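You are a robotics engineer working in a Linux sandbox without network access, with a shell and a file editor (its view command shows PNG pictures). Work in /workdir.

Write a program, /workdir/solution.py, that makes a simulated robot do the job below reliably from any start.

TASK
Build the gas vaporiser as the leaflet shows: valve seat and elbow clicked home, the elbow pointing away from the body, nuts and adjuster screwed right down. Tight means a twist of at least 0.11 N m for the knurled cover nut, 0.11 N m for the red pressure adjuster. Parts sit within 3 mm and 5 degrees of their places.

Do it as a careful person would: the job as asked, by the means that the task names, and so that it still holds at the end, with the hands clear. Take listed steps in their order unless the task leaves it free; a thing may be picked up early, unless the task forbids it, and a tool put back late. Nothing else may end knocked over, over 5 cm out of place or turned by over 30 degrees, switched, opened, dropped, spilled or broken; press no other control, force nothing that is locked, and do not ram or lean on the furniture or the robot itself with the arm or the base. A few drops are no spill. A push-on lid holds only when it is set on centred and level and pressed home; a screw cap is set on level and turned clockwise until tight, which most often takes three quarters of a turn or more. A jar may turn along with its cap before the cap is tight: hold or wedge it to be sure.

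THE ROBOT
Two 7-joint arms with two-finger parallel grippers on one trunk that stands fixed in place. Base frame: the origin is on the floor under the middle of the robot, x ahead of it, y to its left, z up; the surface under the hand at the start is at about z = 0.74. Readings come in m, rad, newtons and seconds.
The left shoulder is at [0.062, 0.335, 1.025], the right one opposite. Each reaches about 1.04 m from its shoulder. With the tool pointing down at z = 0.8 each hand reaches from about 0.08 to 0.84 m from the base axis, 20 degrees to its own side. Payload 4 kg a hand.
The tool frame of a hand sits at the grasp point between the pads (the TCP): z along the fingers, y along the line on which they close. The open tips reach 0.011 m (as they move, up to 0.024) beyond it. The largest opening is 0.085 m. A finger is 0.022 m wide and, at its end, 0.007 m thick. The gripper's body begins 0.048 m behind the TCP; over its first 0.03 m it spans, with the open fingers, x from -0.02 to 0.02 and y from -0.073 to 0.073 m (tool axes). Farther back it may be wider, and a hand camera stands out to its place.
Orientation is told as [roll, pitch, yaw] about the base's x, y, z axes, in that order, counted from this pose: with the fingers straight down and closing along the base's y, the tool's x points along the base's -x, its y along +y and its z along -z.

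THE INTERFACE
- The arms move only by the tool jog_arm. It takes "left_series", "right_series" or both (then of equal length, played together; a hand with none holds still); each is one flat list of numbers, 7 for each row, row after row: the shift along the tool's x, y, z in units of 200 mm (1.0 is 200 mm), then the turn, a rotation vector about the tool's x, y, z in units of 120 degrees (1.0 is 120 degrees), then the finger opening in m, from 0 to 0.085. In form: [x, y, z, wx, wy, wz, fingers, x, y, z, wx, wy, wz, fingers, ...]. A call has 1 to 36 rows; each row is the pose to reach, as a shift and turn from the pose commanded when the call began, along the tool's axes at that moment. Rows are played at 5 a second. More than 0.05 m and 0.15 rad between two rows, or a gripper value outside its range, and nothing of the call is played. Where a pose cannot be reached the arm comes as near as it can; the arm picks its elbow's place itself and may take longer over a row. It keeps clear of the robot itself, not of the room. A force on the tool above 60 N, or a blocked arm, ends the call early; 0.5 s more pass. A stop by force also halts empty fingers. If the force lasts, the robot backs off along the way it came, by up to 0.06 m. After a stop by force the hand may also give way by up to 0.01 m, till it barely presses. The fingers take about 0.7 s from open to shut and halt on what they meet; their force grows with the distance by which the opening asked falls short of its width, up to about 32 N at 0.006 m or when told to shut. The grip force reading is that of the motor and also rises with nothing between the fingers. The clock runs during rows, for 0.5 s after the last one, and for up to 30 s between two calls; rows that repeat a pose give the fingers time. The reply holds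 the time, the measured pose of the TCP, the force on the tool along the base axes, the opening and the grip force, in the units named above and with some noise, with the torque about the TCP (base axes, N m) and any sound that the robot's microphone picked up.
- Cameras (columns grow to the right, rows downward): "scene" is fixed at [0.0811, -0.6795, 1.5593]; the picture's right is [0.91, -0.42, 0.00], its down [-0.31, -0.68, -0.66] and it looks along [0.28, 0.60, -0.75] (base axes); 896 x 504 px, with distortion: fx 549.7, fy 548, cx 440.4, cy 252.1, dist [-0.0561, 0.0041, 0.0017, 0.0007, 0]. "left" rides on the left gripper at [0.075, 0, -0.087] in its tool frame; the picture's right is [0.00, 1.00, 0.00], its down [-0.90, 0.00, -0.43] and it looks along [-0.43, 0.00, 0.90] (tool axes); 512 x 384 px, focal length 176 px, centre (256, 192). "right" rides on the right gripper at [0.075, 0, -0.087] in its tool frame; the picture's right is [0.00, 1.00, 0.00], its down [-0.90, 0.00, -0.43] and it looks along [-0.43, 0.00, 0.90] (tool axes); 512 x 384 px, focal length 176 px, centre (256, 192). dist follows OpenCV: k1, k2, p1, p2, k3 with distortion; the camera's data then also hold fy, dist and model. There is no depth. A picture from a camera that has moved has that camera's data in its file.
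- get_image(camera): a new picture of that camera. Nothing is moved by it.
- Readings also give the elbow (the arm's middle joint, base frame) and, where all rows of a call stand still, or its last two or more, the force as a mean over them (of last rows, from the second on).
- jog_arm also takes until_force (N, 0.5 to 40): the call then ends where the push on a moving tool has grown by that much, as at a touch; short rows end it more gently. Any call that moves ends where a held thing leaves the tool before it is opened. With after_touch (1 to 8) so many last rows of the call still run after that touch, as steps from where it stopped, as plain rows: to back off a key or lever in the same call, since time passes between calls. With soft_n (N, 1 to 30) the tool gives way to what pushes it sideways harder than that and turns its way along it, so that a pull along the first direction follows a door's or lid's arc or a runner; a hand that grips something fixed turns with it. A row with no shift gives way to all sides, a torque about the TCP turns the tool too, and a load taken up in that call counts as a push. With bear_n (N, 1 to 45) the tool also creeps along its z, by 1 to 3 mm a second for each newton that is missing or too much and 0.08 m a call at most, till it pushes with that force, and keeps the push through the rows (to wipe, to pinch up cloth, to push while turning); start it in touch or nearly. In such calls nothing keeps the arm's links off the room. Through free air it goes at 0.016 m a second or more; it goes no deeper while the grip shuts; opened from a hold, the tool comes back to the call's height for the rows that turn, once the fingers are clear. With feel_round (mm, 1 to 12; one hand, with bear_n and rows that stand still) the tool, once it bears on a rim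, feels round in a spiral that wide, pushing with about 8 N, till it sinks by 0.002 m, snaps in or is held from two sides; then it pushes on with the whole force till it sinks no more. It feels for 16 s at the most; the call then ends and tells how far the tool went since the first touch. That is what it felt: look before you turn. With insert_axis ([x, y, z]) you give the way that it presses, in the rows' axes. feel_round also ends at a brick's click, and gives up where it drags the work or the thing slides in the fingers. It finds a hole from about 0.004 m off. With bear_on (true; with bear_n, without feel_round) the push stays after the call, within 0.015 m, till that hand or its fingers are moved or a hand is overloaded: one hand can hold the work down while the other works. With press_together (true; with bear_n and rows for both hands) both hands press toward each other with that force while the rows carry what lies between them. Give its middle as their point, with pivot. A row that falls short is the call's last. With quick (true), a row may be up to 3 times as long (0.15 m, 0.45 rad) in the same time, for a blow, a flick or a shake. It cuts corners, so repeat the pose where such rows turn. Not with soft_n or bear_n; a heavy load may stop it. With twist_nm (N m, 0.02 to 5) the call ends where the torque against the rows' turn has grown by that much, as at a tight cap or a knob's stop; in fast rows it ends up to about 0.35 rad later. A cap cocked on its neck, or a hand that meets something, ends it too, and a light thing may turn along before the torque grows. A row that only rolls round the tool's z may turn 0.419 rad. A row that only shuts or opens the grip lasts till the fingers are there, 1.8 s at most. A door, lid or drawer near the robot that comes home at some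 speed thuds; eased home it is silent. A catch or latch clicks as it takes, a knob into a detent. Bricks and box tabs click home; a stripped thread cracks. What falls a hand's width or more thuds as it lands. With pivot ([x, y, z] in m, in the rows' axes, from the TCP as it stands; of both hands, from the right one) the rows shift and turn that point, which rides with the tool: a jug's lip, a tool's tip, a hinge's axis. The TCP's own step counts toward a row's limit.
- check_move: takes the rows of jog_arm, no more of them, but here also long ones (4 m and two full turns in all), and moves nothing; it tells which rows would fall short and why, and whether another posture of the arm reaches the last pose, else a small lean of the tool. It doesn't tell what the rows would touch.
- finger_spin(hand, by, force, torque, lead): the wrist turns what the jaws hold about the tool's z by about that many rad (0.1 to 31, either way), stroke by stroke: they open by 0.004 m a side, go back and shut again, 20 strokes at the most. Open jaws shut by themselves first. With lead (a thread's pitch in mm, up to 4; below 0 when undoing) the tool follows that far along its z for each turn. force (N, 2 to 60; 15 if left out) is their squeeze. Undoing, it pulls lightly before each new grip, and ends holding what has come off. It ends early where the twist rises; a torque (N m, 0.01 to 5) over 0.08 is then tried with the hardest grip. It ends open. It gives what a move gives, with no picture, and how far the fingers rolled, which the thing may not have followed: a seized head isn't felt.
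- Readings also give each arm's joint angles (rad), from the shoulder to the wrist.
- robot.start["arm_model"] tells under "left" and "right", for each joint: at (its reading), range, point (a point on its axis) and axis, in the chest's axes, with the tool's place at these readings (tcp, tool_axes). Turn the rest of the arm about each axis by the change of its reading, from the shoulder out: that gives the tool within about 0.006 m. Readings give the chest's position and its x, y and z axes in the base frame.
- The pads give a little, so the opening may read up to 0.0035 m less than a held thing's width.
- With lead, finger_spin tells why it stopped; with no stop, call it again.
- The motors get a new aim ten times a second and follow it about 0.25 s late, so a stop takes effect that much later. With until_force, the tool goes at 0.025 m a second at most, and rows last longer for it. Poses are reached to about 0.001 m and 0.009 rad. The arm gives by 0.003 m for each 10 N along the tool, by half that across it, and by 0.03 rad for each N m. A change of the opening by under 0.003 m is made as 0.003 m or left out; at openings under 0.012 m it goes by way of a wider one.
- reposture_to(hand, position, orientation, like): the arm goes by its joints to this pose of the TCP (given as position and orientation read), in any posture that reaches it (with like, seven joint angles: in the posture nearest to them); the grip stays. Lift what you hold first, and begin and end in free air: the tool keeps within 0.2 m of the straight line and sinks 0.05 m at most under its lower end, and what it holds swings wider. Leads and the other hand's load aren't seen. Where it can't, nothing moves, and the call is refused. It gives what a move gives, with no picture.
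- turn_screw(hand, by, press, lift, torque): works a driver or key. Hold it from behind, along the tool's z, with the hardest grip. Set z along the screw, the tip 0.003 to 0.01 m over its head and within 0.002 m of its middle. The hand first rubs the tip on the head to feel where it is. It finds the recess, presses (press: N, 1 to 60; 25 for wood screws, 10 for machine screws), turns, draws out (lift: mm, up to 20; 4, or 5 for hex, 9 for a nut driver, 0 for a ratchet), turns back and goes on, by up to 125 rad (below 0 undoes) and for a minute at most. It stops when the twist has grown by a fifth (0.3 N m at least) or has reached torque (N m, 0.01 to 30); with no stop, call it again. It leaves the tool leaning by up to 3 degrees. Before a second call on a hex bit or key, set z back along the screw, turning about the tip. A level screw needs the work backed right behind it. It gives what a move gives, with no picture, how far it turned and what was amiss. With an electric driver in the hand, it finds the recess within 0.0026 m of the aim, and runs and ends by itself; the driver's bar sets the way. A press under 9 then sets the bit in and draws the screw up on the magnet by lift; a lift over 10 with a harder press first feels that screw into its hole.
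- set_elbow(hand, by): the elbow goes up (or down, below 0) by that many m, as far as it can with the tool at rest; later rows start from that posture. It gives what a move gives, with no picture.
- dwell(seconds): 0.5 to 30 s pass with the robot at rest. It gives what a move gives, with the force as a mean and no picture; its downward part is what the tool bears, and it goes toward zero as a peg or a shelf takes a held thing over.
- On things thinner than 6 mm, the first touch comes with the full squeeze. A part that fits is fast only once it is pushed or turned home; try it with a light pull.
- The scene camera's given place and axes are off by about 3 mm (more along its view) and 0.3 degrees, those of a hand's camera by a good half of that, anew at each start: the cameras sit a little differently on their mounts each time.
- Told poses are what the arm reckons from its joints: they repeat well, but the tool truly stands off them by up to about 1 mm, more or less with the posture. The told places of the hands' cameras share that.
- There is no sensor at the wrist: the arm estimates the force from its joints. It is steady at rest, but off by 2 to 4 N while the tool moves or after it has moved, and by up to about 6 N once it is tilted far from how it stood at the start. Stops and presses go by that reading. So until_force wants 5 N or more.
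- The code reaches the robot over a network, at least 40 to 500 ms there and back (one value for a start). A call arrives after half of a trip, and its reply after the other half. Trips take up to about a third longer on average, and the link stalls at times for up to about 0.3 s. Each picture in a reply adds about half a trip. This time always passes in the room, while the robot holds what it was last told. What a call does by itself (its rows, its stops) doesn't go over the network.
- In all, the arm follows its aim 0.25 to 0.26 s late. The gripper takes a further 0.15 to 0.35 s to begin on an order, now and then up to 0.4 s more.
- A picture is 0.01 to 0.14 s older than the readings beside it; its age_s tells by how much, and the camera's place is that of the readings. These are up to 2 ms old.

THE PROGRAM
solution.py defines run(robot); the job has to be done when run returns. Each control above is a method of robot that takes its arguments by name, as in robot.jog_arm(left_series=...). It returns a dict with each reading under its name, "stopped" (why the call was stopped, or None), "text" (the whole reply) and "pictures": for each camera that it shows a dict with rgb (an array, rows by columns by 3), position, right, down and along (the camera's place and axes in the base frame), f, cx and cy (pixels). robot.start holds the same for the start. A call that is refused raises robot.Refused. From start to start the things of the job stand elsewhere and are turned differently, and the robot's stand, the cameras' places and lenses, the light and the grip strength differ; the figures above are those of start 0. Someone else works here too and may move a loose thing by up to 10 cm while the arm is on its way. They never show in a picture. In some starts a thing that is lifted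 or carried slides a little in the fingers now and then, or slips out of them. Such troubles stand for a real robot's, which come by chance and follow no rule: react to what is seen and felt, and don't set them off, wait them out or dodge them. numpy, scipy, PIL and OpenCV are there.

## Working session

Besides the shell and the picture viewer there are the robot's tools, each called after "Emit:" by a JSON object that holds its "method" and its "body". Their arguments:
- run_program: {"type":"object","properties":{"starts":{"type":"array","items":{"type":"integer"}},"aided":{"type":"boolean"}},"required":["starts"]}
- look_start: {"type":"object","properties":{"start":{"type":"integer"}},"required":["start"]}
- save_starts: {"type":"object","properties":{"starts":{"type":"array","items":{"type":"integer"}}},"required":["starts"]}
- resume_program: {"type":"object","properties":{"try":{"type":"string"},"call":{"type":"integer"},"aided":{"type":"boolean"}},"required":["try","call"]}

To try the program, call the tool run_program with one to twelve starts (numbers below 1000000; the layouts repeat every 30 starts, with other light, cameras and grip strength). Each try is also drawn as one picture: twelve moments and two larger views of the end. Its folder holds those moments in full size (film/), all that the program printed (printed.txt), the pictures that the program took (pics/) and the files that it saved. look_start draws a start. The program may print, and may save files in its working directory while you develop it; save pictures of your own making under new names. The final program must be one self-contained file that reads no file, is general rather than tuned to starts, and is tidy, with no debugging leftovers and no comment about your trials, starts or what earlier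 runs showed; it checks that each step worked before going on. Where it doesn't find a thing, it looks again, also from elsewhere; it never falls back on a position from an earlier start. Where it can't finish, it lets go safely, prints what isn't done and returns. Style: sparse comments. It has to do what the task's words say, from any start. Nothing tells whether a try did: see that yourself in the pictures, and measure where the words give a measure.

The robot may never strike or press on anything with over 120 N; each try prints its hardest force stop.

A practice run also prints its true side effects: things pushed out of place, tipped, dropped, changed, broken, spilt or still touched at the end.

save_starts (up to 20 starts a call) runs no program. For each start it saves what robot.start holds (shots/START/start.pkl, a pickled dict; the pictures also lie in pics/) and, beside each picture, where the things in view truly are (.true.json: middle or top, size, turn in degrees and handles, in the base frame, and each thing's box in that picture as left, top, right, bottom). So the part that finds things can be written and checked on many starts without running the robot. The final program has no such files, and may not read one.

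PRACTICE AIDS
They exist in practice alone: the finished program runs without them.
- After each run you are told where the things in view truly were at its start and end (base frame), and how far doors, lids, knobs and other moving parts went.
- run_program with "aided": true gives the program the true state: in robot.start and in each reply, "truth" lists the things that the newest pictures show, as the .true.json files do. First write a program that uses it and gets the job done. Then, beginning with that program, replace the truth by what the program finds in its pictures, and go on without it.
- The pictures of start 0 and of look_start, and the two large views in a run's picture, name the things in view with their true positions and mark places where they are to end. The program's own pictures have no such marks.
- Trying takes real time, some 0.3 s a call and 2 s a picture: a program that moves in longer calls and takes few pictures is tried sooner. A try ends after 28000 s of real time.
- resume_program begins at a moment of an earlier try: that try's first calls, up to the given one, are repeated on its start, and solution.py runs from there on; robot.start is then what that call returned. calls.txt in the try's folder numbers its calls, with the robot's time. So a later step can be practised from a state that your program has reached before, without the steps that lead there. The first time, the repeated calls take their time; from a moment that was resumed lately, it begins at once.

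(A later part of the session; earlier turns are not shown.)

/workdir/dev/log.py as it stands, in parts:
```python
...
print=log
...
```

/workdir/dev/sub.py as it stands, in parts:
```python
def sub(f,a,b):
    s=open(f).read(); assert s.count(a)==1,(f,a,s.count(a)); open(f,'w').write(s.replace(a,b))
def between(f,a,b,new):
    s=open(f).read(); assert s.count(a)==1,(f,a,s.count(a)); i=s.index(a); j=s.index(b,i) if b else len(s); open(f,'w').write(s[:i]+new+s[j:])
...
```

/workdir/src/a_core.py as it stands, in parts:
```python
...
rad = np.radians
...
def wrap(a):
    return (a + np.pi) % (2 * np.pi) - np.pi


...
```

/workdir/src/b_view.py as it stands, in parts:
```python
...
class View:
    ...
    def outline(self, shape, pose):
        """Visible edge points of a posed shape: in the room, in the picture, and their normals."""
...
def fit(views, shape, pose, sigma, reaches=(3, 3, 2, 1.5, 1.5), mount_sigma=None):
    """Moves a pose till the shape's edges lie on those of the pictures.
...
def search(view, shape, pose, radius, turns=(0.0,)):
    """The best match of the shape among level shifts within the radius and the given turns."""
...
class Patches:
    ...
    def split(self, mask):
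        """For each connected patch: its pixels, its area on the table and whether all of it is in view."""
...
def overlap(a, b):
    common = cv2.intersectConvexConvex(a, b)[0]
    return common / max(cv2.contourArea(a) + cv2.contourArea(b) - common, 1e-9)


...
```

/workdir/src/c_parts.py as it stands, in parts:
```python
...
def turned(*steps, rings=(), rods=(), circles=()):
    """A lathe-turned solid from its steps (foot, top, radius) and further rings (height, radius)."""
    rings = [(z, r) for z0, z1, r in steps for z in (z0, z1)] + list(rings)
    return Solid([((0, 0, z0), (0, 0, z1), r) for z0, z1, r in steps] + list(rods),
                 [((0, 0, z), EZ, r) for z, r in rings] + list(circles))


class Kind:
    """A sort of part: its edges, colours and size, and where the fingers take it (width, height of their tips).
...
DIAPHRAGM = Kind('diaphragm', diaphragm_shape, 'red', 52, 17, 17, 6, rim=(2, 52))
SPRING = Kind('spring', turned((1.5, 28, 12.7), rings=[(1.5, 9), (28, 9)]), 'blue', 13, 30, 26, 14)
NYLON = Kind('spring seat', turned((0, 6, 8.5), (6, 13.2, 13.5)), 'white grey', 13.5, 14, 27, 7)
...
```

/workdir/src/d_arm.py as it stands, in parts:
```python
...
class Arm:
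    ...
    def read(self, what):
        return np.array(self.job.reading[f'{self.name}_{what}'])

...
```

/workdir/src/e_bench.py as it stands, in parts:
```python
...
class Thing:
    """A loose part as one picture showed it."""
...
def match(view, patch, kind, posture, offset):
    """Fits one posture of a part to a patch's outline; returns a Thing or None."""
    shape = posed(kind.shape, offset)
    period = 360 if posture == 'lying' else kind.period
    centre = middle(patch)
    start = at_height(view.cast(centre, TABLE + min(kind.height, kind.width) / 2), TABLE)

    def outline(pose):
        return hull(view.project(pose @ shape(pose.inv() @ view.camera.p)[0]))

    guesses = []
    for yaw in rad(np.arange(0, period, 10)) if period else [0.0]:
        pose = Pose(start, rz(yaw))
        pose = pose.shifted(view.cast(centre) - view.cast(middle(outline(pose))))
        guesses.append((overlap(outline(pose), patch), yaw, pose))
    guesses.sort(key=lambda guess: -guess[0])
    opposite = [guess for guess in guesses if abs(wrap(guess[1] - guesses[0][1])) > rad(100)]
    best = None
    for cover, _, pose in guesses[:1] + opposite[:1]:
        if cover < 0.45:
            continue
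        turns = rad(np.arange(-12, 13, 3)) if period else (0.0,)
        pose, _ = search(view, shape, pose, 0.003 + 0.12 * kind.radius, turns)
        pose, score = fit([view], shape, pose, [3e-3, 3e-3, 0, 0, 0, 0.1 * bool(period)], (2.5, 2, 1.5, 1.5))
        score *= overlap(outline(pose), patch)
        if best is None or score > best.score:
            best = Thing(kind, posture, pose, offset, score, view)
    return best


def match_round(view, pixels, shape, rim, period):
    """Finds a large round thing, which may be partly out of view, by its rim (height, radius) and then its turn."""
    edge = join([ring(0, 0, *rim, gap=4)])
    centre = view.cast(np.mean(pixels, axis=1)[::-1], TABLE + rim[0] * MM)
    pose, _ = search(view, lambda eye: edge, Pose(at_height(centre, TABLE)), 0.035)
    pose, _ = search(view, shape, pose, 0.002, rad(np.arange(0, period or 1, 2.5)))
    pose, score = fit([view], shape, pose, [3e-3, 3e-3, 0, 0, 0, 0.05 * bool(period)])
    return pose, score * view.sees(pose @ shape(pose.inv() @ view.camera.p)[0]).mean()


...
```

```bash
cd /workdir && cat src/f_job.py
```

```text
# ---------------------------------------------------------------- getting about, looking, taking

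def lowest_tip(pose, width):
    return min((pose @ (x, y, tip_reach(width)))[2] for x in (-0.011, 0.011) for y in (-width / 2, width / 2))


def pinch(thing):
    """For a part in any posture: the middle and width of a grip, and the yaws at which it can be made."""
    kind, pose = thing.kind, thing.pose
    if kind is ELBOW and thing.posture != 'upright':
        return pose @ (0.0115, 0, 0.02), 0.049, pose.yaw + rad([90, 270])
    centre = pose @ (0, 0, (kind.tips + kind.height) / 2)
    if thing.posture == 'lying':
        return centre, kind.width, heading(pose.R[:, 2]) + rad([0, 180])
    if kind is ROCKER:
        centre = centre - 0.0135 * pose.R[:, 0]
    return centre, kind.width, pose.yaw + (rad([0, 180]) if kind.period == 360 else kind.turns)


def pivoted(point, R):
    return Pose(point - R @ point, R)


class Hands:
    """Both arms over the bench."""

    def __init__(self, robot):
        self.robot, self.reading = robot, robot.start
        self.arms = [Arm(self, 'left'), Arm(self, 'right')]
        self.bench = Bench()
        self.active, self.last_seen = None, np.array([0.5, 0.0, TABLE])

    def use(self, arm):
        if self.active not in (None, arm):
            self.park(self.active)
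        self.active = arm

    def park(self, arm):
        """Takes an arm out of the way, and back into its usual posture if it has left that."""
        if not arm.contorted:
            try:
                return self.travel(arm, arm.parking)
            except Setback:
                pass
        high = at_height(arm.aim.p, TABLE + 0.27)
        for p in (high, np.minimum(high, (0.45, 1, 2))):
            arm.move(Pose(p, arm.aim.R))
            arm.resync()
        if arm.tool.p[2] < TABLE + 0.17:
            raise Setback(f'the {arm.name} arm does not get clear')
        return arm.repose(arm.parking)

    def cost(self, arm, pose, opening=None, ignore=None, body=True):
        """How awkward a pose is; infinite if it is out of reach or touches something."""
        if not arm.reaches(pose) or arm.stretch(pose.shifted(at_height((0, 0), TABLE + 0.1 - pose.p[2]))) > 0.728:
            return np.inf
        gap = self.bench.clearance(*arm.spheres([pose], opening), ignore, body)
        if gap < 0.002:
            return np.inf
        return (max(0, 1 - gap / 0.025) * 3 + (arm.winding(pose) / rad(150)) ** 4
                + ((arm.stretch(pose) - 0.48) / 0.24) ** 2 + 0.05 * abs(arm.winding(pose) - arm.winding(arm.aim)))

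    def travel(self, arm, goal, opening=None, descend=True):
        """Rises as far as needed to pass over everything, goes across and, if asked to, down to the goal."""
        for z in TABLE + np.arange(0.085, 0.33, 0.008):
            ends = [Pose(at_height(pose.p, max(z, pose.p[2])), pose.R) for pose in (arm.aim, goal)]
            path = ends[:1] + arm.steps(*ends, 0.015)
            gap = self.bench.clearance(*arm.spheres(path, max(arm.opening, opening or 0)))
            if gap > 0.012 and min(map(arm.stretch, path)) > 0.258:
                break
        if ends[0].p[2] > arm.aim.p[2] + 0.002:
            arm.go(ends[0], step=0.025)
        arm.go(*ends[1:], *[goal] * descend, opening=opening)

    def look_down(self, arm, point, height, yaw=None, opening=None):
        """A picture from straight above a point, or from as near to that as can be."""
        self.use(arm)
        if arm.contorted and not arm.hold and arm.aim.R[2, 2] < -0.99:
            self.park(arm)
        yaw = yaw_of(arm.aim.R) if yaw is None else yaw
        inward = -flat(arm.bearing(point))
        options = []
        for turn in rad(np.arange(-180, 180, 15)):
            R = down(yaw + turn)
            for back, up in ((0, 0), (0, 0.02), (0, 0.04), (0.03, 0), (-0.04, 0), (0.03, 0.04), (0.07, 0.02), (0, 0.08)):
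                pose = Pose(at_height(point, TABLE + height + up) + back * inward - R @ CAMERA_AT, R)
                options.append((0.4 * abs(turn) + 25 * up + 40 * abs(back), pose))
        for _, pose in sorted(options, key=lambda option: option[0]):
            if arm.reaches(pose) and self.bench.clearance(*arm.spheres([pose], opening)) > 0.0125:
                self.travel(arm, pose, opening)
                return arm.look()
        raise Setback('there is no place from which to look')

    def nearest_arm(self, p):
        return min(self.arms, key=lambda arm: abs(norm(p[:2] - arm.shoulder[:2]) - 0.4) - 0.05 * (arm is self.active))

    def overview(self, p):
        arm = self.nearest_arm(p)
        return Patches(self.look_down(arm, p - arm.side * 0.075 * EY, 0.28, arm.side * np.pi / 2, 0.085))

    def survey(self):
        bench = self.bench
        for x in (0.5, 0.4):
            bench.pictures += [self.overview(np.array([x, y, TABLE])) for y in (-0.42, -0.26, -0.1, 0.1, 0.26, 0.42)]
            bench.leaflet = bench.find_leaflet(bench.pictures)
            bench.body = bench.find_body(bench.pictures)
            if bench.body is not None:
                for patches in bench.pictures:
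                    bench.notice(patches)
                return
        raise Setback('the body was not found')

    def calibrate(self, arm):
        """Three pictures of the body from round about tell how the camera really sits on the hand."""
        bench = self.bench
        for _ in range(3):
            self.find_body(arm)
            centre = bench.body.p - flat(arm.bearing(bench.body.p)) * max(0, arm.stretch(Pose(bench.body.p, TOOL_DOWN)) - 0.66)
            views = []
            for yaw in rad([90, 180, 270])[::arm.side] + arm.bearing(centre):
                self.travel(arm, Pose(centre + 0.095 * EZ, down(yaw)), 0.085)
                views.append(arm.look())
            body, share = fit(views, bench.shape, bench.body, [5e-3, 5e-3, 0, 0, 0, 0.1], (4, 4, 3, 3, 2, 2, 1.5, 1.5),
                              [2e-3] * 3 + [rad(0.2)] * 3)
            if share > 0.6:
                bench.body = body
                return
            arm.mount[:] = 0
        raise Setback(f'the {arm.name} camera does not show the body clearly')

    def fit_body(self, view):
        """Brings the body's pose up to date if the picture shows it where it was."""
        bench = self.bench
        body, _ = search(view, bench.shape, bench.body, 0.006, rad([-3, -1.5, 0, 1.5, 3]))
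        body, share = fit([view], bench.shape, body, [2e-3, 2e-3, 5e-4, 0, 0, 0.03])
        if share > 0.55:
            bench.body = Pose(at_height(body.p, TABLE), body.R)
        return share > 0.55

    def find_body(self, arm, yaw=None):
        """Looks at the body from above, and round about if it is no longer there. Returns the picture."""
        bench, last = self.bench, self.bench.body.p
        for shift in [(0, 0, 0), (0, 0, 0), 0.1 * EY, -0.1 * EY, -0.1 * EX, 0.1 * EX]:
            view = self.look_down(arm, bench.body.p, 0.19, yaw)
            if self.fit_body(view):
                return view
            moved = bench.find_body([Patches(self.look_down(arm, last + shift, 0.28, yaw))])
            bench.body = moved or bench.body
        raise Setback('the body was not found')

    def seek(self, kind):
        """The best known part of a kind; if there is none, looks from more and more places."""
        bench = self.bench
        alike = [thing.p for thing in bench.things if thing.kind.colours == kind.colours]
        places = [np.array([x, y, TABLE]) for x in (0.36, 0.5, 0.64) for y in np.arange(-0.48, 0.5, 0.16)]
        places = [self.last_seen] + sorted(places, key=lambda p: norm(p - self.last_seen))
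        while True:
            found = [thing for thing in bench.things if thing.kind is kind]
            if found:
                return min(found, key=lambda thing: norm(thing.p - bench.body.p) - 2 * min(thing.score, 0.5))
            if alike and (len(places) < 18 or kind not in bench.dropped):
                p = alike.pop()
                bench.notice(Patches(self.look_down(self.nearest_arm(p), p, 0.17)))
            elif places:
                bench.notice(self.overview(places.pop(0)))
            else:
                raise Setback(f'the {kind.name} was not found')

    def inspect(self, arm, thing, yaw=None):
        """The part as seen from close above; None if it is not there or is something else."""
        self.last_seen = thing.p
        view = self.look_down(arm, thing.p, 0.16 + thing.kind.radius / 3, yaw, min(0.085, pinch(thing)[1] + 0.016))
        self.bench.things.remove(thing)
        self.bench.notice(Patches(view))
        found = [new for new in self.bench.things
                 if new.view is view and new.kind is thing.kind and norm(new.p - thing.p) < 0.015 and new.score > 0.3]
        if not found:
            self.bench.things = [new for new in self.bench.things if new.kind is not thing.kind
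                                 or new.score > 0.3 or norm(new.p - thing.p) > 0.015]
        return found[0] if found else None

    def take(self, arm, thing, grasp):
        """Comes down on a part, shuts the fingers on it and lifts it."""
        width = pinch(thing)[1]
        self.travel(arm, grasp, min(0.085, width + 0.016), descend=False)
        if arm.feel(grasp, 8) and arm.tool.p[2] > grasp.p[2] + 0.002:
            raise Setback(f'a finger came down on something at the {thing.kind.name}')
        arm.grip(0)
        if not -0.003 < arm.width - width < 0.002:
            raise Setback(f'the fingers missed the {thing.kind.name}')
        self.bench.things.remove(thing)
        arm.hold = Hold(thing, arm.tool, arm.width)
        arm.rise(0.02)
        return arm.hold

    def in_hand(self, arm, view):
        """Where a picture shows the held part, in the tool's frame; raises if it has slid."""
        hold, hidden = arm.hold, view.held
        view.held = ()
        pose, share = fit([view], hold.kind.shape, view.tool @ hold.pose,
                          [1e-3, 1e-3, 0, 0, 0, 0.02 * bool(hold.kind.period)], (2, 2, 1.5, 1.5))
        view.held, pose = hidden, view.tool.inv() @ pose
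        if share < 0.35 or norm(pose.p - hold.pose.p) > 0.0018:
            raise Setback(f'the {hold.kind.name} has slid in the fingers')
        return pose

    def set_down(self, arm, pose):
        """Lowers the held part till it stands on the table, with the tool near a pose, and lets go."""
        hold = arm.hold
        self.travel(arm, pose, descend=False)
        arm.go(pose.shifted(0.02 * EZ), step=0.02)
        arm.feel(pose.shifted(-0.004 * EZ), 6, 0.002)
        self.last_seen = at_height(arm.tool @ hold.pose.p, TABLE)
        arm.release(0.014)
        arm.rise(0.05)
        self.bench.dropped.add(hold.kind)
        self.bench.notice(Patches(self.look_down(arm, self.last_seen, 0.17)))

    def relocate(self, arm, thing, suits):
        """Moves a part to a free spot, turned as needed, where it suits."""
        kind, (centre, width, yaws) = thing.kind, pinch(thing)
        tips = kind.tips if thing.posture == 'upright' else 0.003
        across = np.cross(flat(arm.bearing(centre)), EZ)
        options = []
        for lean in rad([0, 7, -7, 14, -14]):
            for yaw in yaws:
                grasp = Pose(centre, rot(lean * across) @ down(yaw)) @ Pose((0, 0, 0.005 - tip_reach(width)))
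                grasp = grasp.shifted((TABLE + tips - lowest_tip(grasp, width)) * EZ)
                askew = abs(lean * grasp.R[:, 1] @ np.cross(across, EZ))
                options.append((self.cost(arm, grasp, width + 0.016, thing) + 8 * abs(lean) + 20 * askew, grasp))
        cost, grasp = min(options, key=lambda option: option[0])
        spots = [np.array([x, y, TABLE]) for x in np.arange(0.3, 0.66, 0.025) for y in np.arange(-0.4, 0.4, 0.025)]
        for p in sorted(spots, key=lambda p: norm(p - thing.p) + norm(p - (0.48, 0, TABLE))) if cost < np.inf else ():
            if not self.bench.free(p, kind.radius + 0.01, thing):
                continue
            for turn in rad([0, 45, -45, 90, -90, 135, -135, 180]):
                carry = Pose(p - thing.p) @ pivoted(thing.p, rz(turn))
                if self.cost(arm, carry @ grasp, width + 0.016, thing) < 3 and suits(thing.carried(carry)):
                    hold = self.take(arm, thing, grasp)
                    return self.set_down(arm, carry @ hold.taken)
        raise Setback(f'the {kind.name} cannot be moved to a better place')

    def tilts(self, arm, thing):
        """Ways to take a fallen part with a leaning hand and give it a quarter turn: (cost, grasp, end)."""
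        centre, width, yaws = pinch(thing)
        tops = [flat(heading(thing.pose.R[:, 2]))] if thing.posture == 'lying' else [flat(yaw) for yaw in yaws[::2]]
        ways = []
        for top in tops:
            quarter = pivoted(centre, rot(np.cross(top, EZ) * np.pi / 2))
            after = quarter @ thing.pose
            foot = after.p[2] - (thing.posture != 'lying') * thing.kind.width / 2
            quarter = quarter.shifted((TABLE - foot) * EZ)
            for lean, side in ((rad(30), 1), (rad(60), -1)):
                z = -np.cos(lean) * EZ - np.sin(lean) * top
                x = side * (np.cos(lean) * top - np.sin(lean) * EZ)
                grasp = Pose(centre + (0.006 - tip_reach(width)) * z, np.c_[x, np.cross(z, x), z])
                grasp = grasp.shifted(max(0, TABLE + 0.0012 - lowest_tip(grasp, width)) * EZ)
                grasp = grasp.shifted(max(0, TABLE + 0.0005 - lowest_tip(quarter @ grasp, width)) * top)
                first = self.cost(arm, grasp, width + 0.016, thing.original)
                for turn in rad(np.arange(-180, 180, 30)) if first < np.inf else ():
                    end = pivoted(centre, rz(turn)) @ quarter @ grasp
                    path = arm.steps(grasp.shifted(0.05 * EZ), end.shifted(0.05 * EZ), turn=0.25)
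                    if all(0.285 < arm.stretch(pose) < 0.715 for pose in path) \
                            and self.bench.clearance(*arm.spheres(path, width), thing.original) > 0.01:
                        ways.append((first + self.cost(arm, end, width + 0.016, thing.original) + 0.3 * abs(turn), grasp, end))
        return sorted((way for way in ways if way[0] < np.inf), key=lambda way: way[0])

    def turn_up(self, arm, thing):
        """Stands a lying part up, or lays an upside-down one on its side."""
        for _, grasp, end in self.tilts(arm, thing)[:6]:
            if arm.can_follow([grasp.shifted(0.06 * EZ), grasp, end.shifted(0.05 * EZ), end]):
                self.take(arm, thing, grasp)
                return self.set_down(arm, end)
        return self.relocate(arm, thing, lambda there: norm(there.p - thing.p) + norm(there.pose.R - thing.pose.R) > 0.05
                             and any(way[0] < 2 for way in self.tilts(arm, there)))


# ---------------------------------------------------------------- the build

class Job(Hands):
    def plan(self, step, thing, arms):
        """The easiest way to take a standing part straight to its place: the arm, its pose and that pose on the part."""
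        kind, options = step.kind, []
        for arm in arms:
            for side in (0, np.pi):
                grip = Pose((step.shift, 0, kind.tips + tip_reach(kind.width)), down(side))
                first, grasp = min(((self.cost(arm, pose, kind.width + 0.016, thing.original), pose) for pose in
                                    (thing.pose @ Pose((0, 0, 0), rz(turn)) @ grip for turn in kind.turns)),
                                   key=lambda option: option[0])
                then = min(self.placing_cost(arm, step, turn, grip) for turn in step.turns)
                options.append((first + then + 0.4 * (arm is not self.active), arm, grasp, grip))
        best = min(options, key=lambda option: option[0])
        return best[1:] if best[0] < np.inf else (None, None, None)

    def placing_cost(self, arm, step, turn, grip):
        high, low = (self.bench.body @ step.place(z, turn) @ grip for z in (step.entry + 0.04, step.home))
        return self.cost(arm, low, step.kind.width + 0.01, body=False) if arm.reaches(high) else np.inf

    def fetch(self, step):
        """Ends with the step's part upright in a hand that reaches its place."""
        for _ in range(14):
            thing = self.seek(step.kind)
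            arm, grasp, _ = self.plan(step, thing, self.arms) if thing.posture == 'upright' else (None, None, None)
            direct, arm = arm is not None, arm or self.nearest_arm(thing.p)
            thing = self.inspect(arm, thing, grasp and yaw_of(grasp.R))
            if thing is None:
                continue
            if thing.posture != 'upright':
                self.turn_up(arm, thing)
                continue
            _, grasp, grip = self.plan(step, thing, [arm])
            if grasp:
                hold = self.take(arm, thing, grasp)
                if step.kind not in (COVER, ELBOW):
                    hold.pose.R = grip.R.T
                hold.pose.p[1] = 0
                hold.pose.p[1] = self.in_hand(arm, arm.look()).p[1]
                return arm
            if direct or not self.plan(step, thing, self.arms)[0]:
                self.relocate(arm, thing, lambda there: self.plan(step, there, self.arms)[0])
        raise Setback(f'the {step.kind.name} could not be taken')

    def insert(self, arm, step):
        """Lowers the held part into its place, feeling round if it catches on the way in."""
        bench, hold = self.bench, arm.hold
        grip = hold.pose.inv()

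        def foot():
            return (arm.tool @ hold.pose.p)[2] - TABLE

        for _ in range(3):
            turn = min(step.turns, key=lambda turn: self.placing_cost(arm, step, turn, grip))
            self.in_hand(arm, self.find_body(arm, yaw_of((bench.body @ step.place(0, turn) @ grip).R)))
            if self.placing_cost(arm, step, turn, grip) == np.inf:
                raise Setback(f'the place of the {step.kind.name} is out of reach')
            goal = bench.body @ step.place(step.entry + 0.0025, turn) @ grip
            self.travel(arm, goal, descend=False)
            over = arm.aim
            self.in_hand(arm, arm.look())
            if not arm.feel(goal.shifted(0.004 * EZ)):
                arm.settle(goal, hold.pose.p)
                arm.feel(arm.aim.shifted((step.rest - 0.005 - foot()) * EZ), step=0.001)
                for options in ({}, {'feel_round': 2}):
                    if foot() > step.rest + 0.0015:
                        arm.bear(9, **options)
                miss = abs(foot() - step.rest)
                arm.ease()
                if miss < 0.0022:
                    return
            arm.go(Pose(at_height(arm.aim.p, over.p[2]), arm.aim.R), step=0.01)
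        raise Setback(f'the {step.kind.name} does not go in')

    def click_home(self, arm, step):
        self.sits(arm, step, step.rest)
        top = step.rest + step.kind.height
        presses = [self.bench.body @ step.place(top + tip_reach(0)) @ Pose((0, 0, 0), down(side)) for side in (0, np.pi)]
        press = min(presses, key=lambda pose: self.cost(arm, pose, 0, body=False) + abs(arm.winding(pose) - arm.winding(arm.aim)))
        self.travel(arm, press, 0, descend=False)
        arm.grip(0)
        if not arm.feel(press.shifted(-0.004 * EZ), 6, 0.002) or abs(arm.tool.p[2] - press.p[2]) > 0.004:
            raise Setback(f'the {step.kind.name} is not where it is to be pressed')
        for force in (32, 40, 45):
            arm.bear(force)
            clicked = re.search('heard:.*(snap|click)', self.reading['text'])
            if clicked:
                break
        arm.ease()
        arm.rise(0.04)
        if not clicked:
            raise Setback(f'the {step.kind.name} did not click')

    def screw_down(self, arm, step):
        """Runs the thread down, tightens it while pressing the body to the table, then tries the twist."""
        turns, travel = 0.0, (step.rest - step.home) / MM / step.lead
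        while turns < travel + 4:
            rolled, seated = arm.spin(4 * np.pi, 0.08, step.lead)
            turns += max(0.25, rolled / (2 * np.pi))
            if seated:
                arm.grip(0)
                arm.bear(8)
                arm.play([arm.aim @ Pose((0, 0, 0), rz(rad(a))) for a in (0, 3, 6, 9, 12, 12)], bear_n=8)
                arm.ease()
                arm.grip(step.kind.width + 0.008)
                if arm.spin(0.2, 0.13, step.lead)[1]:
                    return arm.rise(0.04)
        raise Setback(f'the {step.kind.name} does not come tight')

    def sits(self, arm, step, z):
        """Whether the picture from where the hand is shows the part in its place."""
        view = arm.look()
        self.fit_body(view)
        place = self.bench.body @ step.place(z)
        pose, _ = search(view, step.kind.shape, place, 0.004)
        pose, share = fit([view], step.kind.shape, pose, [1e-3, 1e-3, 0, 0, 0, 0.03 * bool(step.kind.period)])
        return share > 0.35 and norm(pose.p - place.p) < 0.0025 and abs(wrap(pose.yaw - place.yaw)) < rad(4)

    def install(self, step):
        arm = self.fetch(step)
        self.insert(arm, step)
        if step.lead:
            self.screw_down(arm, step)
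        else:
            arm.release(0.008 if step.kind.rim else 0.005)
            arm.rise(0.04)
        if step.clicks:
            self.click_home(arm, step)
        self.bench.done.append(step)
        if not self.sits(arm, step, step.home):
            print(f'the {step.kind.name} does not look right')

    def recover(self, error):
        """Puts back what is still in the hand and gets clear."""
        arm = self.active
        if isinstance(error, Dropped):
            self.bench.dropped.add(arm.hold.kind)
            self.last_seen = at_height(arm.tool.p, TABLE)
            arm.hold = None
        if arm.hold:
            self.set_down(arm, arm.hold.taken)
        elif arm.tool.p[2] < TABLE + 0.14:
            arm.grip(arm.width + 0.008)
            arm.rise(0.05)

    def attempt(self, action, *arguments):
        error = None
        for _ in range(8):
            try:
                if error:
                    self.recover(error)
                return action(*arguments)
            except Setback as setback:
                print(setback)
                error = setback
        raise error

    def build(self):
        for arm in self.arms:
            arm.repose(arm.parking)
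        self.survey()
        for arm in self.arms[::-1]:
            self.calibrate(arm)
        for step in STEPS:
            self.attempt(self.install, step)


def run(robot):
    job = Job(robot)
    try:
        job.build()
    except (Setback, robot.Refused) as error:
        print('Not done:', ', '.join(step.kind.name for step in STEPS if step not in job.bench.done), f'({error})')
    if job.active:
        job.park(job.active)
```

```bash
cd /workdir && cat dev/log.py dev/quick.py dev/mk.sh dev/off.py dev/sub.py dev/t10.py dev/show.py dev/post.py dev/x_post.py; ls runs | tail -40
```

```text
# ======== development hooks
import pickle, json, time, traceback, os
LOG=open('log.txt','w')
def log(*a): LOG.write(' '.join(map(str,a))+'\n'); LOG.flush()
print=log
NAMES={'filter':'bronze filter thimble','valve seat':'brass valve seat','rocker':'valve rocker','diaphragm':'orange bossed diaphragm','spring':'blue main spring','spring seat':'nylon spring seat','cover':'black tower cover','nut':'knurled cover nut','adjuster':'red pressure adjuster','elbow':'green outlet elbow'}
DEV=dict(n=0,truth=[],job=None,tag='')
def mm(v): return '('+' '.join(f'{x/MM:.1f}' for x in v)+')'
class Spy:
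    def __init__(s,robot): s.r=robot; s.start=robot.start; s.Refused=robot.Refused; s.calls=open('trace.txt','w'); s.n=0
    def __getattr__(s,name):
        def call(**kw):
            r=getattr(s.r,name)(**kw); s.n+=1
            if 'truth' in r: DEV['truth']=r['truth']
            j=DEV['job']; a=j and j.active
            extra=' / '.join(l for l in r['text'].split('\n') if not l.startswith(('left','right','time','chest'))) if name!='get_image' else ''
            opts={k:v for k,v in kw.items() if not k.endswith('series')}
            if a and a.name+'_position' in r:
                h=a.name; line=f"{s.n} {r['time']} {DEV['tag']} {name} {opts} {h} {r[h+'_position']} {r[h+'_orientation']} F{r[h+'_contact_force']} w{r[h+'_width']} q{np.round(r[h+'_joint angles'],1).tolist()} | {extra[:200]}"
                if a.hold:
                    tool=Pose(r[h+'_position'],Rotation.from_euler('xyz',r[h+'_orientation']).as_matrix()@TOOL_DOWN)
                    t=tr(a.hold.kind,tool.p)
                    if t: line+=f" || inhand {mm(tool.inv()@np.array(t['centre']))} tilt {t['tilt']} z {t['foot_top_z']}"
                s.calls.write(line+'\n'); s.calls.flush()
                if 'heard' in r['text'] or name=='finger_spin' or 'feel_round' in kw or 'left the tool' in r['text']:
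                    t=[t for t in DEV['truth'] if 'body' in t['name'] or norm(np.array(t['centre'][:2])-r[h+'_position'][:2])<0.02]
                    log('     ',r['time'],name,kw.get('bear_n',''),kw.get('torque',''),extra[:170].replace('the twist at the wrist rose to the torque asked for','TWIST'),'|',' '.join(f"{u['name'].split()[-1]} {u['yaw']:.0f} {u['foot_top_z'][0]}" for u in t if 'body' in u['name'] or u['name'] in (NAMES['nut'],NAMES['adjuster'])) if name=='finger_spin' else '')
            return r
        return call
def tr(kind,p):
    T=[t for t in DEV['truth'] if t['name']==NAMES[kind.name]]
    return min(T,key=lambda t:norm(np.array(t['centre'][:2])-p[:2])) if T else None
_look=Arm.look
def look(self):
    v=_look(self); DEV['n']+=1; v.n=DEV['n']; b=self.job.bench
    d=dict(pic=dict(f=v.f,cx=256.,cy=192.,position=v.told.p,right=v.told.R[:,0],down=v.told.R[:,1],along=v.told.R[:,2]),png=cv2.imencode('.png',v.rgb)[1],pose={'h':(v.tool.p,v.tool.R)},w={'h':v.width},mount=v.mount.copy(),truth=DEV['truth'],done=[STEPS.index(s) for s in b.done],body=b.body and (b.body.p,b.body.R),leaflet=b.leaflet and (b.leaflet[0].p,b.leaflet[0].R,b.leaflet[1]),hold=self.hold and (self.hold.kind.name,self.hold.pose.p.copy(),self.hold.pose.R.copy()),by=[f.name for f in traceback.extract_stack()[-7:-1]],tag=DEV['tag'])
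    os.makedirs('views',exist_ok=True); pickle.dump(d,open(f'views/{v.n:03d}.pkl','wb'))
    return v
Arm.look=look
_fit=fit
def fit(*a,**k):
    r=_fit(*a,**k); DEV['fit']=r; return r
def hook(cls,name,before=None,after=None):
    f=getattr(cls,name)
    def g(self,*a,**k):
        c=before(self,*a,**k) if before else None
        try: r=f(self,*a,**k)
        except Setback as e:
            if after: after(self,e,c,*a,**k)
            raise
        if after: after(self,r,c,*a,**k)
        return r
    setattr(cls,name,g)
def desc(t):
    u=tr(t.kind,t.p)
    return f"{t.kind.name} {t.posture} {t.p[:2].round(3)} s{t.score:.2f} v{t.view.n}"+(f" err{mm(t.p[:2]-u['centre'][:2])} tilt{u['tilt']}" if u else '')
def begin(j,step): DEV['tag']=step.kind.name.replace(' ','_'); log(f"== {j.reading['time']} {step.kind.name}")
hook(Job,'install',begin)
hook(Hands,'survey',None,lambda j,r,c:log('survey',j.reading['time'],j.bench.body and (j.bench.body.p[:2].round(3),round(np.degrees(j.bench.body.yaw))),j.bench.leaflet and (j.bench.leaflet[0].p[:2].round(3),round(j.bench.leaflet[1],2)),[f'{t.kind.name[-6:]} {t.score:.2f}' for t in j.bench.things]))
hook(Hands,'calibrate',None,lambda j,r,c,a:log('cal',a.name,mm(a.mount[:3]),np.degrees(a.mount[3:]).round(2),round(DEV['fit'][1],2),mm(j.bench.body.p[:2])))
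hook(Hands,'inspect',None,lambda j,r,c,a,t,*x:log('  inspect',a.name,desc(r) if isinstance(r,Thing) else f'{r} v{DEV["n"]} for {desc(t)}'))
hook(Hands,'in_hand',None,lambda j,r,c,a,v:log(f"    hand v{v.n} {mm(a.hold.pose.p)} d{mm((v.tool.inv()@DEV['fit'][0]).p[:2]-a.hold.pose.p[:2])} s{DEV['fit'][1]:.2f}"))
hook(Hands,'fit_body',lambda j,v:j.bench.body,lambda j,r,c,v:log(f"    body v{v.n} d{mm(DEV['fit'][0].p-c.p)} {np.degrees(DEV['fit'][0].yaw-c.yaw):.1f} s{DEV['fit'][1]:.2f}"))
hook(Hands,'relocate',lambda j,*a:log('  relocate'))
hook(Hands,'turn_up',lambda j,*a:log('  turn_up'))
hook(Hands,'set_down',lambda j,*a:log('  set_down'))
def felt(a,r,c,*x,**k):
    if a.hold and a.tool.p[2]>TABLE+0.035 and norm(a.tool.p[:2]-a.job.bench.body.p[:2])<0.1 and (r is not False or len(x)<2 and k): log('    foot',mm(a.job.bench.body.inv()@(a.tool@a.hold.pose.p)),r)
hook(Arm,'feel',None,felt); hook(Arm,'bear',None,felt)
def sat(j,r,c,a,step,z):
    place=j.bench.body@step.place(z); u=tr(step.kind,place.p)
    log(f"  sits {r} v{DEV['n']} d{mm(DEV['fit'][0].p[:2]-place.p[:2])} {np.degrees(wrap(DEV['fit'][0].yaw-place.yaw)):.1f} s{DEV['fit'][1]:.2f}",u and f"truth {mm((j.bench.body.inv()@np.array(u['centre']))[:2])} foot {(u['foot_top_z'][0]-TABLE)/MM:.0f} tilt {u['tilt']} yaw {np.degrees(wrap(rad(u['yaw'])-j.bench.body.yaw)):.0f}")
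hook(Job,'sits',None,sat)
_init=Hands.__init__
def init(self,robot): _init(self,robot); DEV['job']=self
Hands.__init__=init
_run=run
def run(robot):
    t=time.time()
    try: _run(Spy(robot))
    except Exception: log(traceback.format_exc())
    log('END',DEV['job'].reading['time'],'done',len(DEV['job'].bench.done),'real',round(time.time()-t))
def short(self,arm,step):
    arm.spin(2.3,0.08,step.lead); arm.rise(0.04)
Job.screw_down=short
#!/bin/bash
cd /workdir; cat src/[a-y]_*.py "$@" > solution.py; python -c "exec(open('solution.py').read().replace(\"open('log.txt','w')\",'None'))"
import sys,glob,pickle,json,re
sys.path.insert(0,'/workdir/dev')
for f in sorted(glob.glob('/workdir/src/[a-y]_*.py')): exec(open(f).read(),globals())
def pk(f,h,mount=None):
    d=pickle.load(open(f,'rb'))
    return View(d['pic'],Pose(*d['pose'][h]),d.get('w',{h:0.085})[h],np.zeros(6) if mount is None else mount)
def draw(view,shape,pose,r=50,size=400,gain=1.2,centre=None):
    s=size/2/r; u,v=view.project(pose.p if centre is None else centre)
    M=np.array([[s,0,-(u-r)*s],[0,s,-(v-r)*s]])
    im=np.clip(cv2.warpAffine(view.rgb[:,:,::-1],M,(size,size),flags=cv2.INTER_CUBIC)*gain,0,255).astype(np.uint8)
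    if shape:
        for q in (view.outline(shape,pose)[1]-[u-r,v-r])*s: cv2.circle(im,tuple(np.round(q*16).astype(int)),16,(255,0,255),-1,cv2.LINE_AA,4)
    return im
def grid(ims,n):
    ims=list(ims)
    while len(ims)%n: ims.append(np.zeros_like(ims[0]))
    return np.vstack([np.hstack(ims[i:i+n]) for i in range(0,len(ims),n)])
def tune(views,make,G,pose,sigma,ks=(3,2,2,1.5,1.5),fixed=()):
    from scipy.optimize import least_squares
    K=[k for k in G if k not in fixed]; x=np.array([G[k] for k in K],float); x0=x.copy()
    poses=pose if isinstance(pose,list) else [pose]*len(views)
    y=np.zeros(6); sg=np.array(sigma,float)
    def sh(x): return make({**G,**dict(zip(K,x))})
    for k in ks:
        obs=[]
        for v,p0 in zip(views,poses):
            p=p0@Pose(y[:3]*sg[:3],rot(y[3:]*sg[3:])); eye=p.inv()@v.camera.p
            P0,T=sh(x)(eye); P=p@P0; ok=v.sees(P); uv=v.project(P); t=v.project(P+1e-4*T@p.R.T)-uv; n=np.c_[t[:,1],-t[:,0]]/norm(t,axis=1)[:,None]
            off,c=v.edges(uv,n,k); ok&=c>0.05
            Jx=[]
            for i in range(len(x)):
                for e in (1e-3,-1e-3):
                    P1=sh(x+e*np.eye(len(x))[i])(eye)[0]
                    if len(P1)==len(P0): break
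                Jx.append((P1-P0)/e)
            obs.append((v,p0,P0[ok],np.array(Jx)[:,ok],(uv+n*off[:,None])[ok],n[ok]))
        def res(z):
            return np.concatenate([((v.project(p0@Pose(z[:3]*sg[:3],rot(z[3:6]*sg[3:]))@(P0+np.tensordot(z[6:]-x,J,1)))-q)*n).sum(1) for v,p0,P0,J,q,n in obs]+[z[:6]*0.3,(z[6:]-x0)*0.2])
        r=least_squares(res,np.r_[y,x],loss='cauchy',f_scale=k/4); y,x=r.x[:6],r.x[6:]
    print({k:round(float(a),2) for k,a in zip(K,x)},'res',np.median(abs(r.fun)).round(2),(y*sg*1e3).round(1))
    return sh(x),[p0@Pose(y[:3]*sg[:3],rot(y[3:]*sg[3:])) for p0 in poses]
def pv(f):
    d=pickle.load(open(f,'rb'))
    return View(d['pic'],d['w']['h'],d['mount'])
def lv(run,n):
    d=pickle.load(open(glob.glob(f'/workdir/runs/{run}*/views/{n:03d}.pkl')[0],'rb')); d['pic']['rgb']=cv2.imdecode(d['png'],1)
    v=View(d['pic'],d['w']['h'],d['mount']); v.d=d; v.n=n
    b=Bench(); b.done=[STEPS[i] for i in d['done']]; b.body=d['body'] and Pose(*d['body']); b.leaflet=d['leaflet'] and (Pose(*d['leaflet'][:2]),d['leaflet'][2]); v.b=b
    return v
KN={k.name:k for k in KINDS}
def sub(f,a,b):
    s=open(f).read(); assert s.count(a)==1,(f,a,s.count(a)); open(f,'w').write(s.replace(a,b))
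def between(f,a,b,new):
    s=open(f).read(); assert s.count(a)==1,(f,a,s.count(a)); i=s.index(a); j=s.index(b,i) if b else len(s); open(f,'w').write(s[:i]+new+s[j:])
A,B,C,D,E,F=['/workdir/src/'+n for n in ('a_core.py','b_view.py','c_parts.py','d_arm.py','e_bench.py','f_job.py')]
exec(open('/workdir/dev/off.py').read())
NAMES={'filter':'bronze filter thimble','valve seat':'brass valve seat','rocker':'valve rocker','diaphragm':'orange bossed diaphragm','spring':'blue main spring','spring seat':'nylon spring seat','cover':'black tower cover','nut':'knurled cover nut','adjuster':'red pressure adjuster','elbow':'green outlet elbow'}
INV={v:k for k,v in NAMES.items()}
good={}; ghosts=[]; seen=set()
for r in sorted(glob.glob('/workdir/runs/'+sys.argv[1])):
    run=r.split('/')[-1]; last=None
    for f in sorted(glob.glob(r+'/views/*')):
        d=pickle.load(open(f,'rb'))
        if not (d['by'][-2] in('inspect','set_down') or d['tag'].endswith('|0')) or not d['truth']: continue
        v=lv(run,int(f[-7:-4])); b=v.b; T=[t for t in d['truth'] if t['name'] in INV and t['centre'][2]<0.77 and norm(np.array(t['centre'][:2])-b.body.p[:2])>0.06]
        if not T: continue
        t=min(T,key=lambda t:norm(np.array(t['centre'][:2])-v.camera.p[:2])); key=(run,t['name'],tuple(np.round(t['centre'],2)),t['tilt'])
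        if key in seen or norm(np.array(t['centre'][:2])-v.camera.p[:2])>0.08: continue
        seen.add(key); b.dropped={KN[INV[t['name']]]}; b.notice(Patches(v))
        m=[x for x in b.things if norm(x.p[:2]-t['centre'][:2])<0.015]
        want='lying' if 45<t['tilt']<135 else 'upright'
        if m and m[0].kind.name==INV[t['name']] and m[0].posture==want: good.setdefault((m[0].kind.name,want),[]).append((round(m[0].score,2),round(norm(m[0].p[:2]-t['centre'][:2])*1e3,1)))
        else: print('BAD',run,v.n,t['name'],t['tilt'],[(x.kind.name,x.posture,round(x.score,2)) for x in m])
        ghosts+=[(run[-7:],v.n,x.kind.name,round(x.score,2)) for x in b.things if not any(norm(x.p[:2]-u['centre'][:2])<0.015 and INV.get(u['name'])==x.kind.name for u in d['truth'])]
for k,g in sorted(good.items()): g=np.array(g); print(k,len(g),'score',np.percentile(g[:,0],[0,50,100]).round(2),'err',np.percentile(g[:,1],[50,100]).round(1))
print('ghosts',ghosts)
exec(open('/workdir/dev/off.py').read())
# args: run:n[:name] ...
ims=[]
for a in sys.argv[1:]:
    run,n,*name=a.split(':'); v=lv(run,int(n)); b=v.b; b.dropped=set(KINDS); p=Patches(v); b.notice(p)
    T=[t for t in v.d['truth'] if 'leaf' not in t['name'] and (not name or name[0] in t['name'])]
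    t=min(T,key=lambda t:norm(np.array(t['centre'][:2])-v.camera.p[:2])); c=np.array(t['centre'])
    m=[x for x in b.things if norm(x.p[:2]-c[:2])<0.02]; r=max(26,max(t['size'])*750)
    im=draw(v,m and m[0].kind.shape,m[0].pose if m else Pose(c),r=r,size=250,gain=1,centre=c); cv2.putText(im,a[-16:]+(f' {m[0].posture[:3]} {m[0].score:.2f}' if m else ''),(2,12),0,0.45,(255,255,255))
    v2=copy.copy(v); v2.rgb=np.where((p.odd&~b.body_mask(v))[...,None],v.rgb,v.rgb//4); ims+=[im,draw(v2,None,Pose(c),r=r,size=250,gain=1)]
cv2.imwrite('/workdir/v/a.png',grid(ims,6))
exec(open('/workdir/dev/off.py').read())
def sets(pattern):
    out={}
    for r in sorted(glob.glob('/workdir/runs/'+pattern)):
        run=r.split('/')[-1]
        for f in sorted(glob.glob(r+'/views/*')):
            tag=pickle.load(open(f,'rb'))['tag']
            if '|' in tag:
                k,po,i=tag.split('|'); out.setdefault((k,po,run),{})[int(i)]=lv(run,int(f[-7:-4]))
    return out
def shots(j,arm,p,label):
    for i,(h,back,dyaw) in enumerate(((0.163,0,0),(0.147,0.075,0),(0.14,0.11,0))):
        DEV['tag']=f'{label}|{i}'
        if i==0: j.look_down(arm,p,h,None,0.085); R=arm.aim.R
        else:
            pose=Pose(at_height(p,TABLE+h)+back*R[:,0]-R@CAMERA_AT,R)
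            if arm.reaches(pose) and j.bench.clearance(*arm.spheres([pose],0.085))>0.003: j.travel(arm,pose,0.085); arm.look()
    DEV['tag']=''
def quarter(j,arm,thing,real):
    for _,grasp,end in j.tilts(arm,thing)[:6]:
        if arm.can_follow([grasp.shifted(0.06*EZ),grasp,end.shifted(0.05*EZ),end]):
            h=j.take(arm,thing,grasp); rel=arm.hold.taken.inv()@real
            j.set_down(arm,end); return end@rel
def build(j):
    for arm in j.arms: arm.repose(arm.parking)
    j.survey()
    for arm in j.arms[::-1]: j.calibrate(arm)
    for kind in (FILTER,SEAT,NYLON,SPRING,NUT,ADJUSTER):
        try:
            t=j.seek(kind); arm=j.nearest_arm(t.p); t=j.inspect(arm,t)
            if t is None: continue
            shots(j,arm,t.p,kind.name+'|upright')
            t.posture='inverted'; real=quarter(j,arm,t,t.pose)
            if real is None: log('no way'); continue
            mid=real@(0,0,kind.height/2)
            shots(j,arm,mid,f'{kind.name}|lying {np.degrees(heading(real.R[:,2])):.0f}')
            t=min(j.bench.things,key=lambda t:norm(t.p[:2]-mid[:2])); log(desc(t),np.degrees(wrap(heading(t.pose.R[:,2])-heading(real.R[:,2]))).round())
            if t.posture!='lying' or t.kind is not kind: continue
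            if t.pose.R[:,2]@real.R[:,2]>0: t.pose=t.pose@Pose((0,0,kind.height),rot(np.pi*EX))
            real=quarter(j,arm,t,real)
            if real is None: log('no way'); continue
            shots(j,arm,real.p,kind.name+'|inverted')
            t=min(j.bench.things,key=lambda t:norm(t.p[:2]-real.p[:2])); log(desc(t))
        except Setback as e:
            log(e)
            try: j.recover(e)
            except Setback as e: log(e)
Job.build=build
002_start1
003_start3
004_start3
005_start3
006_start3
007_start3
008_start3
009_start3
010_start1
011_start0
011_start1
011_start3
012_start0
013_start10
013_start11
013_start12
013_start2
013_start4
013_start5
013_start6
013_start7
013_start8
013_start9
014_start0
014_start11
014_start3
014_start6
015_start0
015_start11
015_start3
015_start6
016_start0
016_start2
016_start4
016_start5
```

View /workdir/start0/pics/000_scene.png

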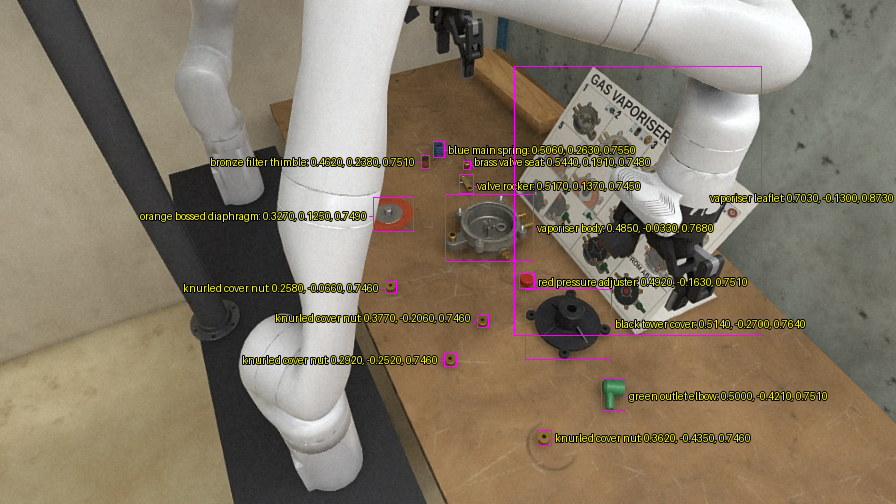

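```bash
cd /workdir && time python dev/t10.py '01[56]*'
```

```text
BAD 015_start0 27 valve rocker 0 []
BAD 015_start6 140 knurled cover nut 90 [('nut', 'upright', 0.4)]
BAD 015_start6 167 knurled cover nut 90 [('nut', 'upright', 0.5)]
('adjuster', 'lying') 1 score [0.66 0.66 0.66] err [0.8 0.8]
('adjuster', 'upright') 2 score [0.56 0.57 0.58] err [0.7 0.7]
('cover', 'upright') 2 score [0.85 0.86 0.87] err [0.8 1. ]
('diaphragm', 'upright') 2 score [0.86 0.88 0.89] err [1.2 1.2]
('filter', 'lying') 3 score [0.61 0.68 0.69] err [1.  1.4]
('filter', 'upright') 10 score [0.67 0.83 0.87] err [1.2 1.4]
('nut', 'lying') 4 score [0.42 0.64 0.7 ] err [0.8 4.4]
('nut', 'upright') 9 score [0.58 0.76 0.81] err [0.8 1.8]
('rocker', 'upright') 4 score [0.55 0.6  0.6 ] err [0.8 0.8]
('spring', 'lying') 2 score [0.59 0.6  0.61] err [1.1 1.4]
('spring', 'upright') 8 score [0.51 0.56 0.63] err [1.6 2.6]
('spring seat', 'lying') 2 score [0.76 0.77 0.78] err [0.8 1.1]
('spring seat', 'upright') 6 score [0.87 0.9  0.91] err [0.6 1.2]
('valve seat', 'lying') 2 score [0.66 0.66 0.67] err [1.2 1.6]
('valve seat', 'upright') 7 score [0.69 0.77 0.82] err [0.8 1.4]
ghosts [('_start0', 28, 'nut', 0.22), ('_start0', 19, 'valve seat', 0.2)]
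real	1m0.608s
user	0m59.572s
sys	0m1.323s
```

```bash
cd /workdir && cat > /tmp/p.py <<'EOF'
exec(open('/workdir/dev/sub.py').read())
between(E,"    opposite = [guess for guess in guesses","def match_round",'''    distinct = guesses[:1]
    for guess in guesses:
        if guess[0] > 0.8 * guesses[0][0] and all(abs(wrap(guess[1] - other[1])) > rad(35) for other in distinct):
            distinct.append(guess)
    best = None
    for cover, _, guess in distinct[:6]:
        if cover < 0.45:
            continue
        turns = rad(np.arange(-15, 16, 3)) if period else (0.0,)
        for radius in (0.001, 0.003 + 0.12 * kind.radius):
            pose, _ = search(view, shape, guess, radius, turns)
            pose, score = fit([view], shape, pose, [3e-3, 3e-3, 0, 0, 0, 0.1 * bool(period)], (2, 1.5, 1.5))
            score *= overlap(outline(pose), patch)
            if best is None or score > best.score:
                best = Thing(kind, posture, pose, offset, score, view)
    return best


''')
sub(C,"SPRING = Kind('spring', turned((1.5, 28, 12.7), rings=[(1.5, 9), (28, 9)])","SPRING = Kind('spring', turned((1.5, 28, 12.4), rings=[(1.5, 8.5), (28, 8.5)])")
EOF
python /tmp/p.py && time python dev/t10.py '01[56]*'
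```

```text
BAD 015_start0 27 valve rocker 0 []
('adjuster', 'lying') 1 score [0.66 0.66 0.66] err [0.7 0.7]
('adjuster', 'upright') 2 score [0.58 0.6  0.61] err [0.7 0.7]
('cover', 'upright') 2 score [0.85 0.86 0.87] err [0.8 1. ]
('diaphragm', 'upright') 2 score [0.86 0.88 0.89] err [1.2 1.2]
('filter', 'lying') 3 score [0.61 0.68 0.69] err [1.1 1.3]
('filter', 'upright') 10 score [0.67 0.83 0.87] err [1.2 1.4]
('nut', 'lying') 6 score [0.63 0.66 0.7 ] err [0.7 1. ]
('nut', 'upright') 9 score [0.57 0.76 0.81] err [0.8 1.8]
('rocker', 'upright') 4 score [0.55 0.6  0.6 ] err [0.8 0.8]
('spring', 'lying') 2 score [0.63 0.64 0.64] err [1.  1.3]
('spring', 'upright') 8 score [0.52 0.53 0.57] err [1.4 2.1]
('spring seat', 'lying') 2 score [0.76 0.77 0.78] err [0.8 1.1]
('spring seat', 'upright') 6 score [0.86 0.9  0.91] err [0.6 1.2]
('valve seat', 'lying') 2 score [0.67 0.67 0.67] err [1.2 1.6]
('valve seat', 'upright') 7 score [0.69 0.75 0.82] err [0.8 1.4]
ghosts [('_start0', 28, 'nut', 0.22), ('_start0', 19, 'nut', 0.2)]
real	1m57.744s
user	1m56.660s
sys	0m1.405s
```

```bash
cd /workdir && for f in runs/01[456]*/trace.txt; do python - "$f" <<'EOF'
import sys,re
L=open(sys.argv[1]).read().split('\n'); t0=None; prev=False
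for i,l in enumerate(L):
    if not l: continue
    held='inhand' in l; t=float(l.split()[1])
    if held and not prev: t0=float(L[i-1].split()[1]); p0=re.search(r'(left|right) \[([^\]]*)\]',L[i-1]).group(2)
    prev=held
    if 'left the tool' in l: print(sys.argv[1][5:-10],l.split()[2],round(t-t0,1),p0,'->',re.search(r'(left|right) \[([^\]]*)\] \[([^\]]*)\]',l).group(2,3))
EOF
done; ls shots | tr '\n' ' '
```

```text
015_start0 rocker 2.7 0.5154, 0.1238, 0.7663 -> ('0.5153, 0.1236, 0.8652', '-0.002, 0.0, 1.484')
015_start3 filter 4.3 0.6036, 0.2348, 0.7785 -> ('0.5331, 0.1576, 0.8563', '-0.002, 0.0, -2.815')
015_start3 filter 35.4 0.5417, 0.1618, 0.7781 -> ('0.4435, 0.2644, 0.9312', '-0.003, 0.002, 1.288')
015_start6 rocker 3.1 0.5059, 0.3199, 0.7665 -> ('0.5052, 0.3201, 0.8649', '-0.005, 0.003, -2.628')
015_start6 nut 2.9 0.5722, -0.0198, 0.7679 -> ('0.5721, -0.0197, 0.8416', '0.0, 0.004, 2.882')
015_start6 nut 1.4 0.5584, -0.0945, 0.7678 -> ('0.5588, -0.0946, 0.7877', '0.0, -0.522, 0.525')
016_start5 jog_arm 54.2 0.5009, 0.2713, 0.7615 -> ('0.2814, -0.1077, 0.8241', '-0.005, -0.354, 1.279')
0 1 10 11 12 13 14 15 16 17 18 19 2 3 4 5 6 7 8 9 
```

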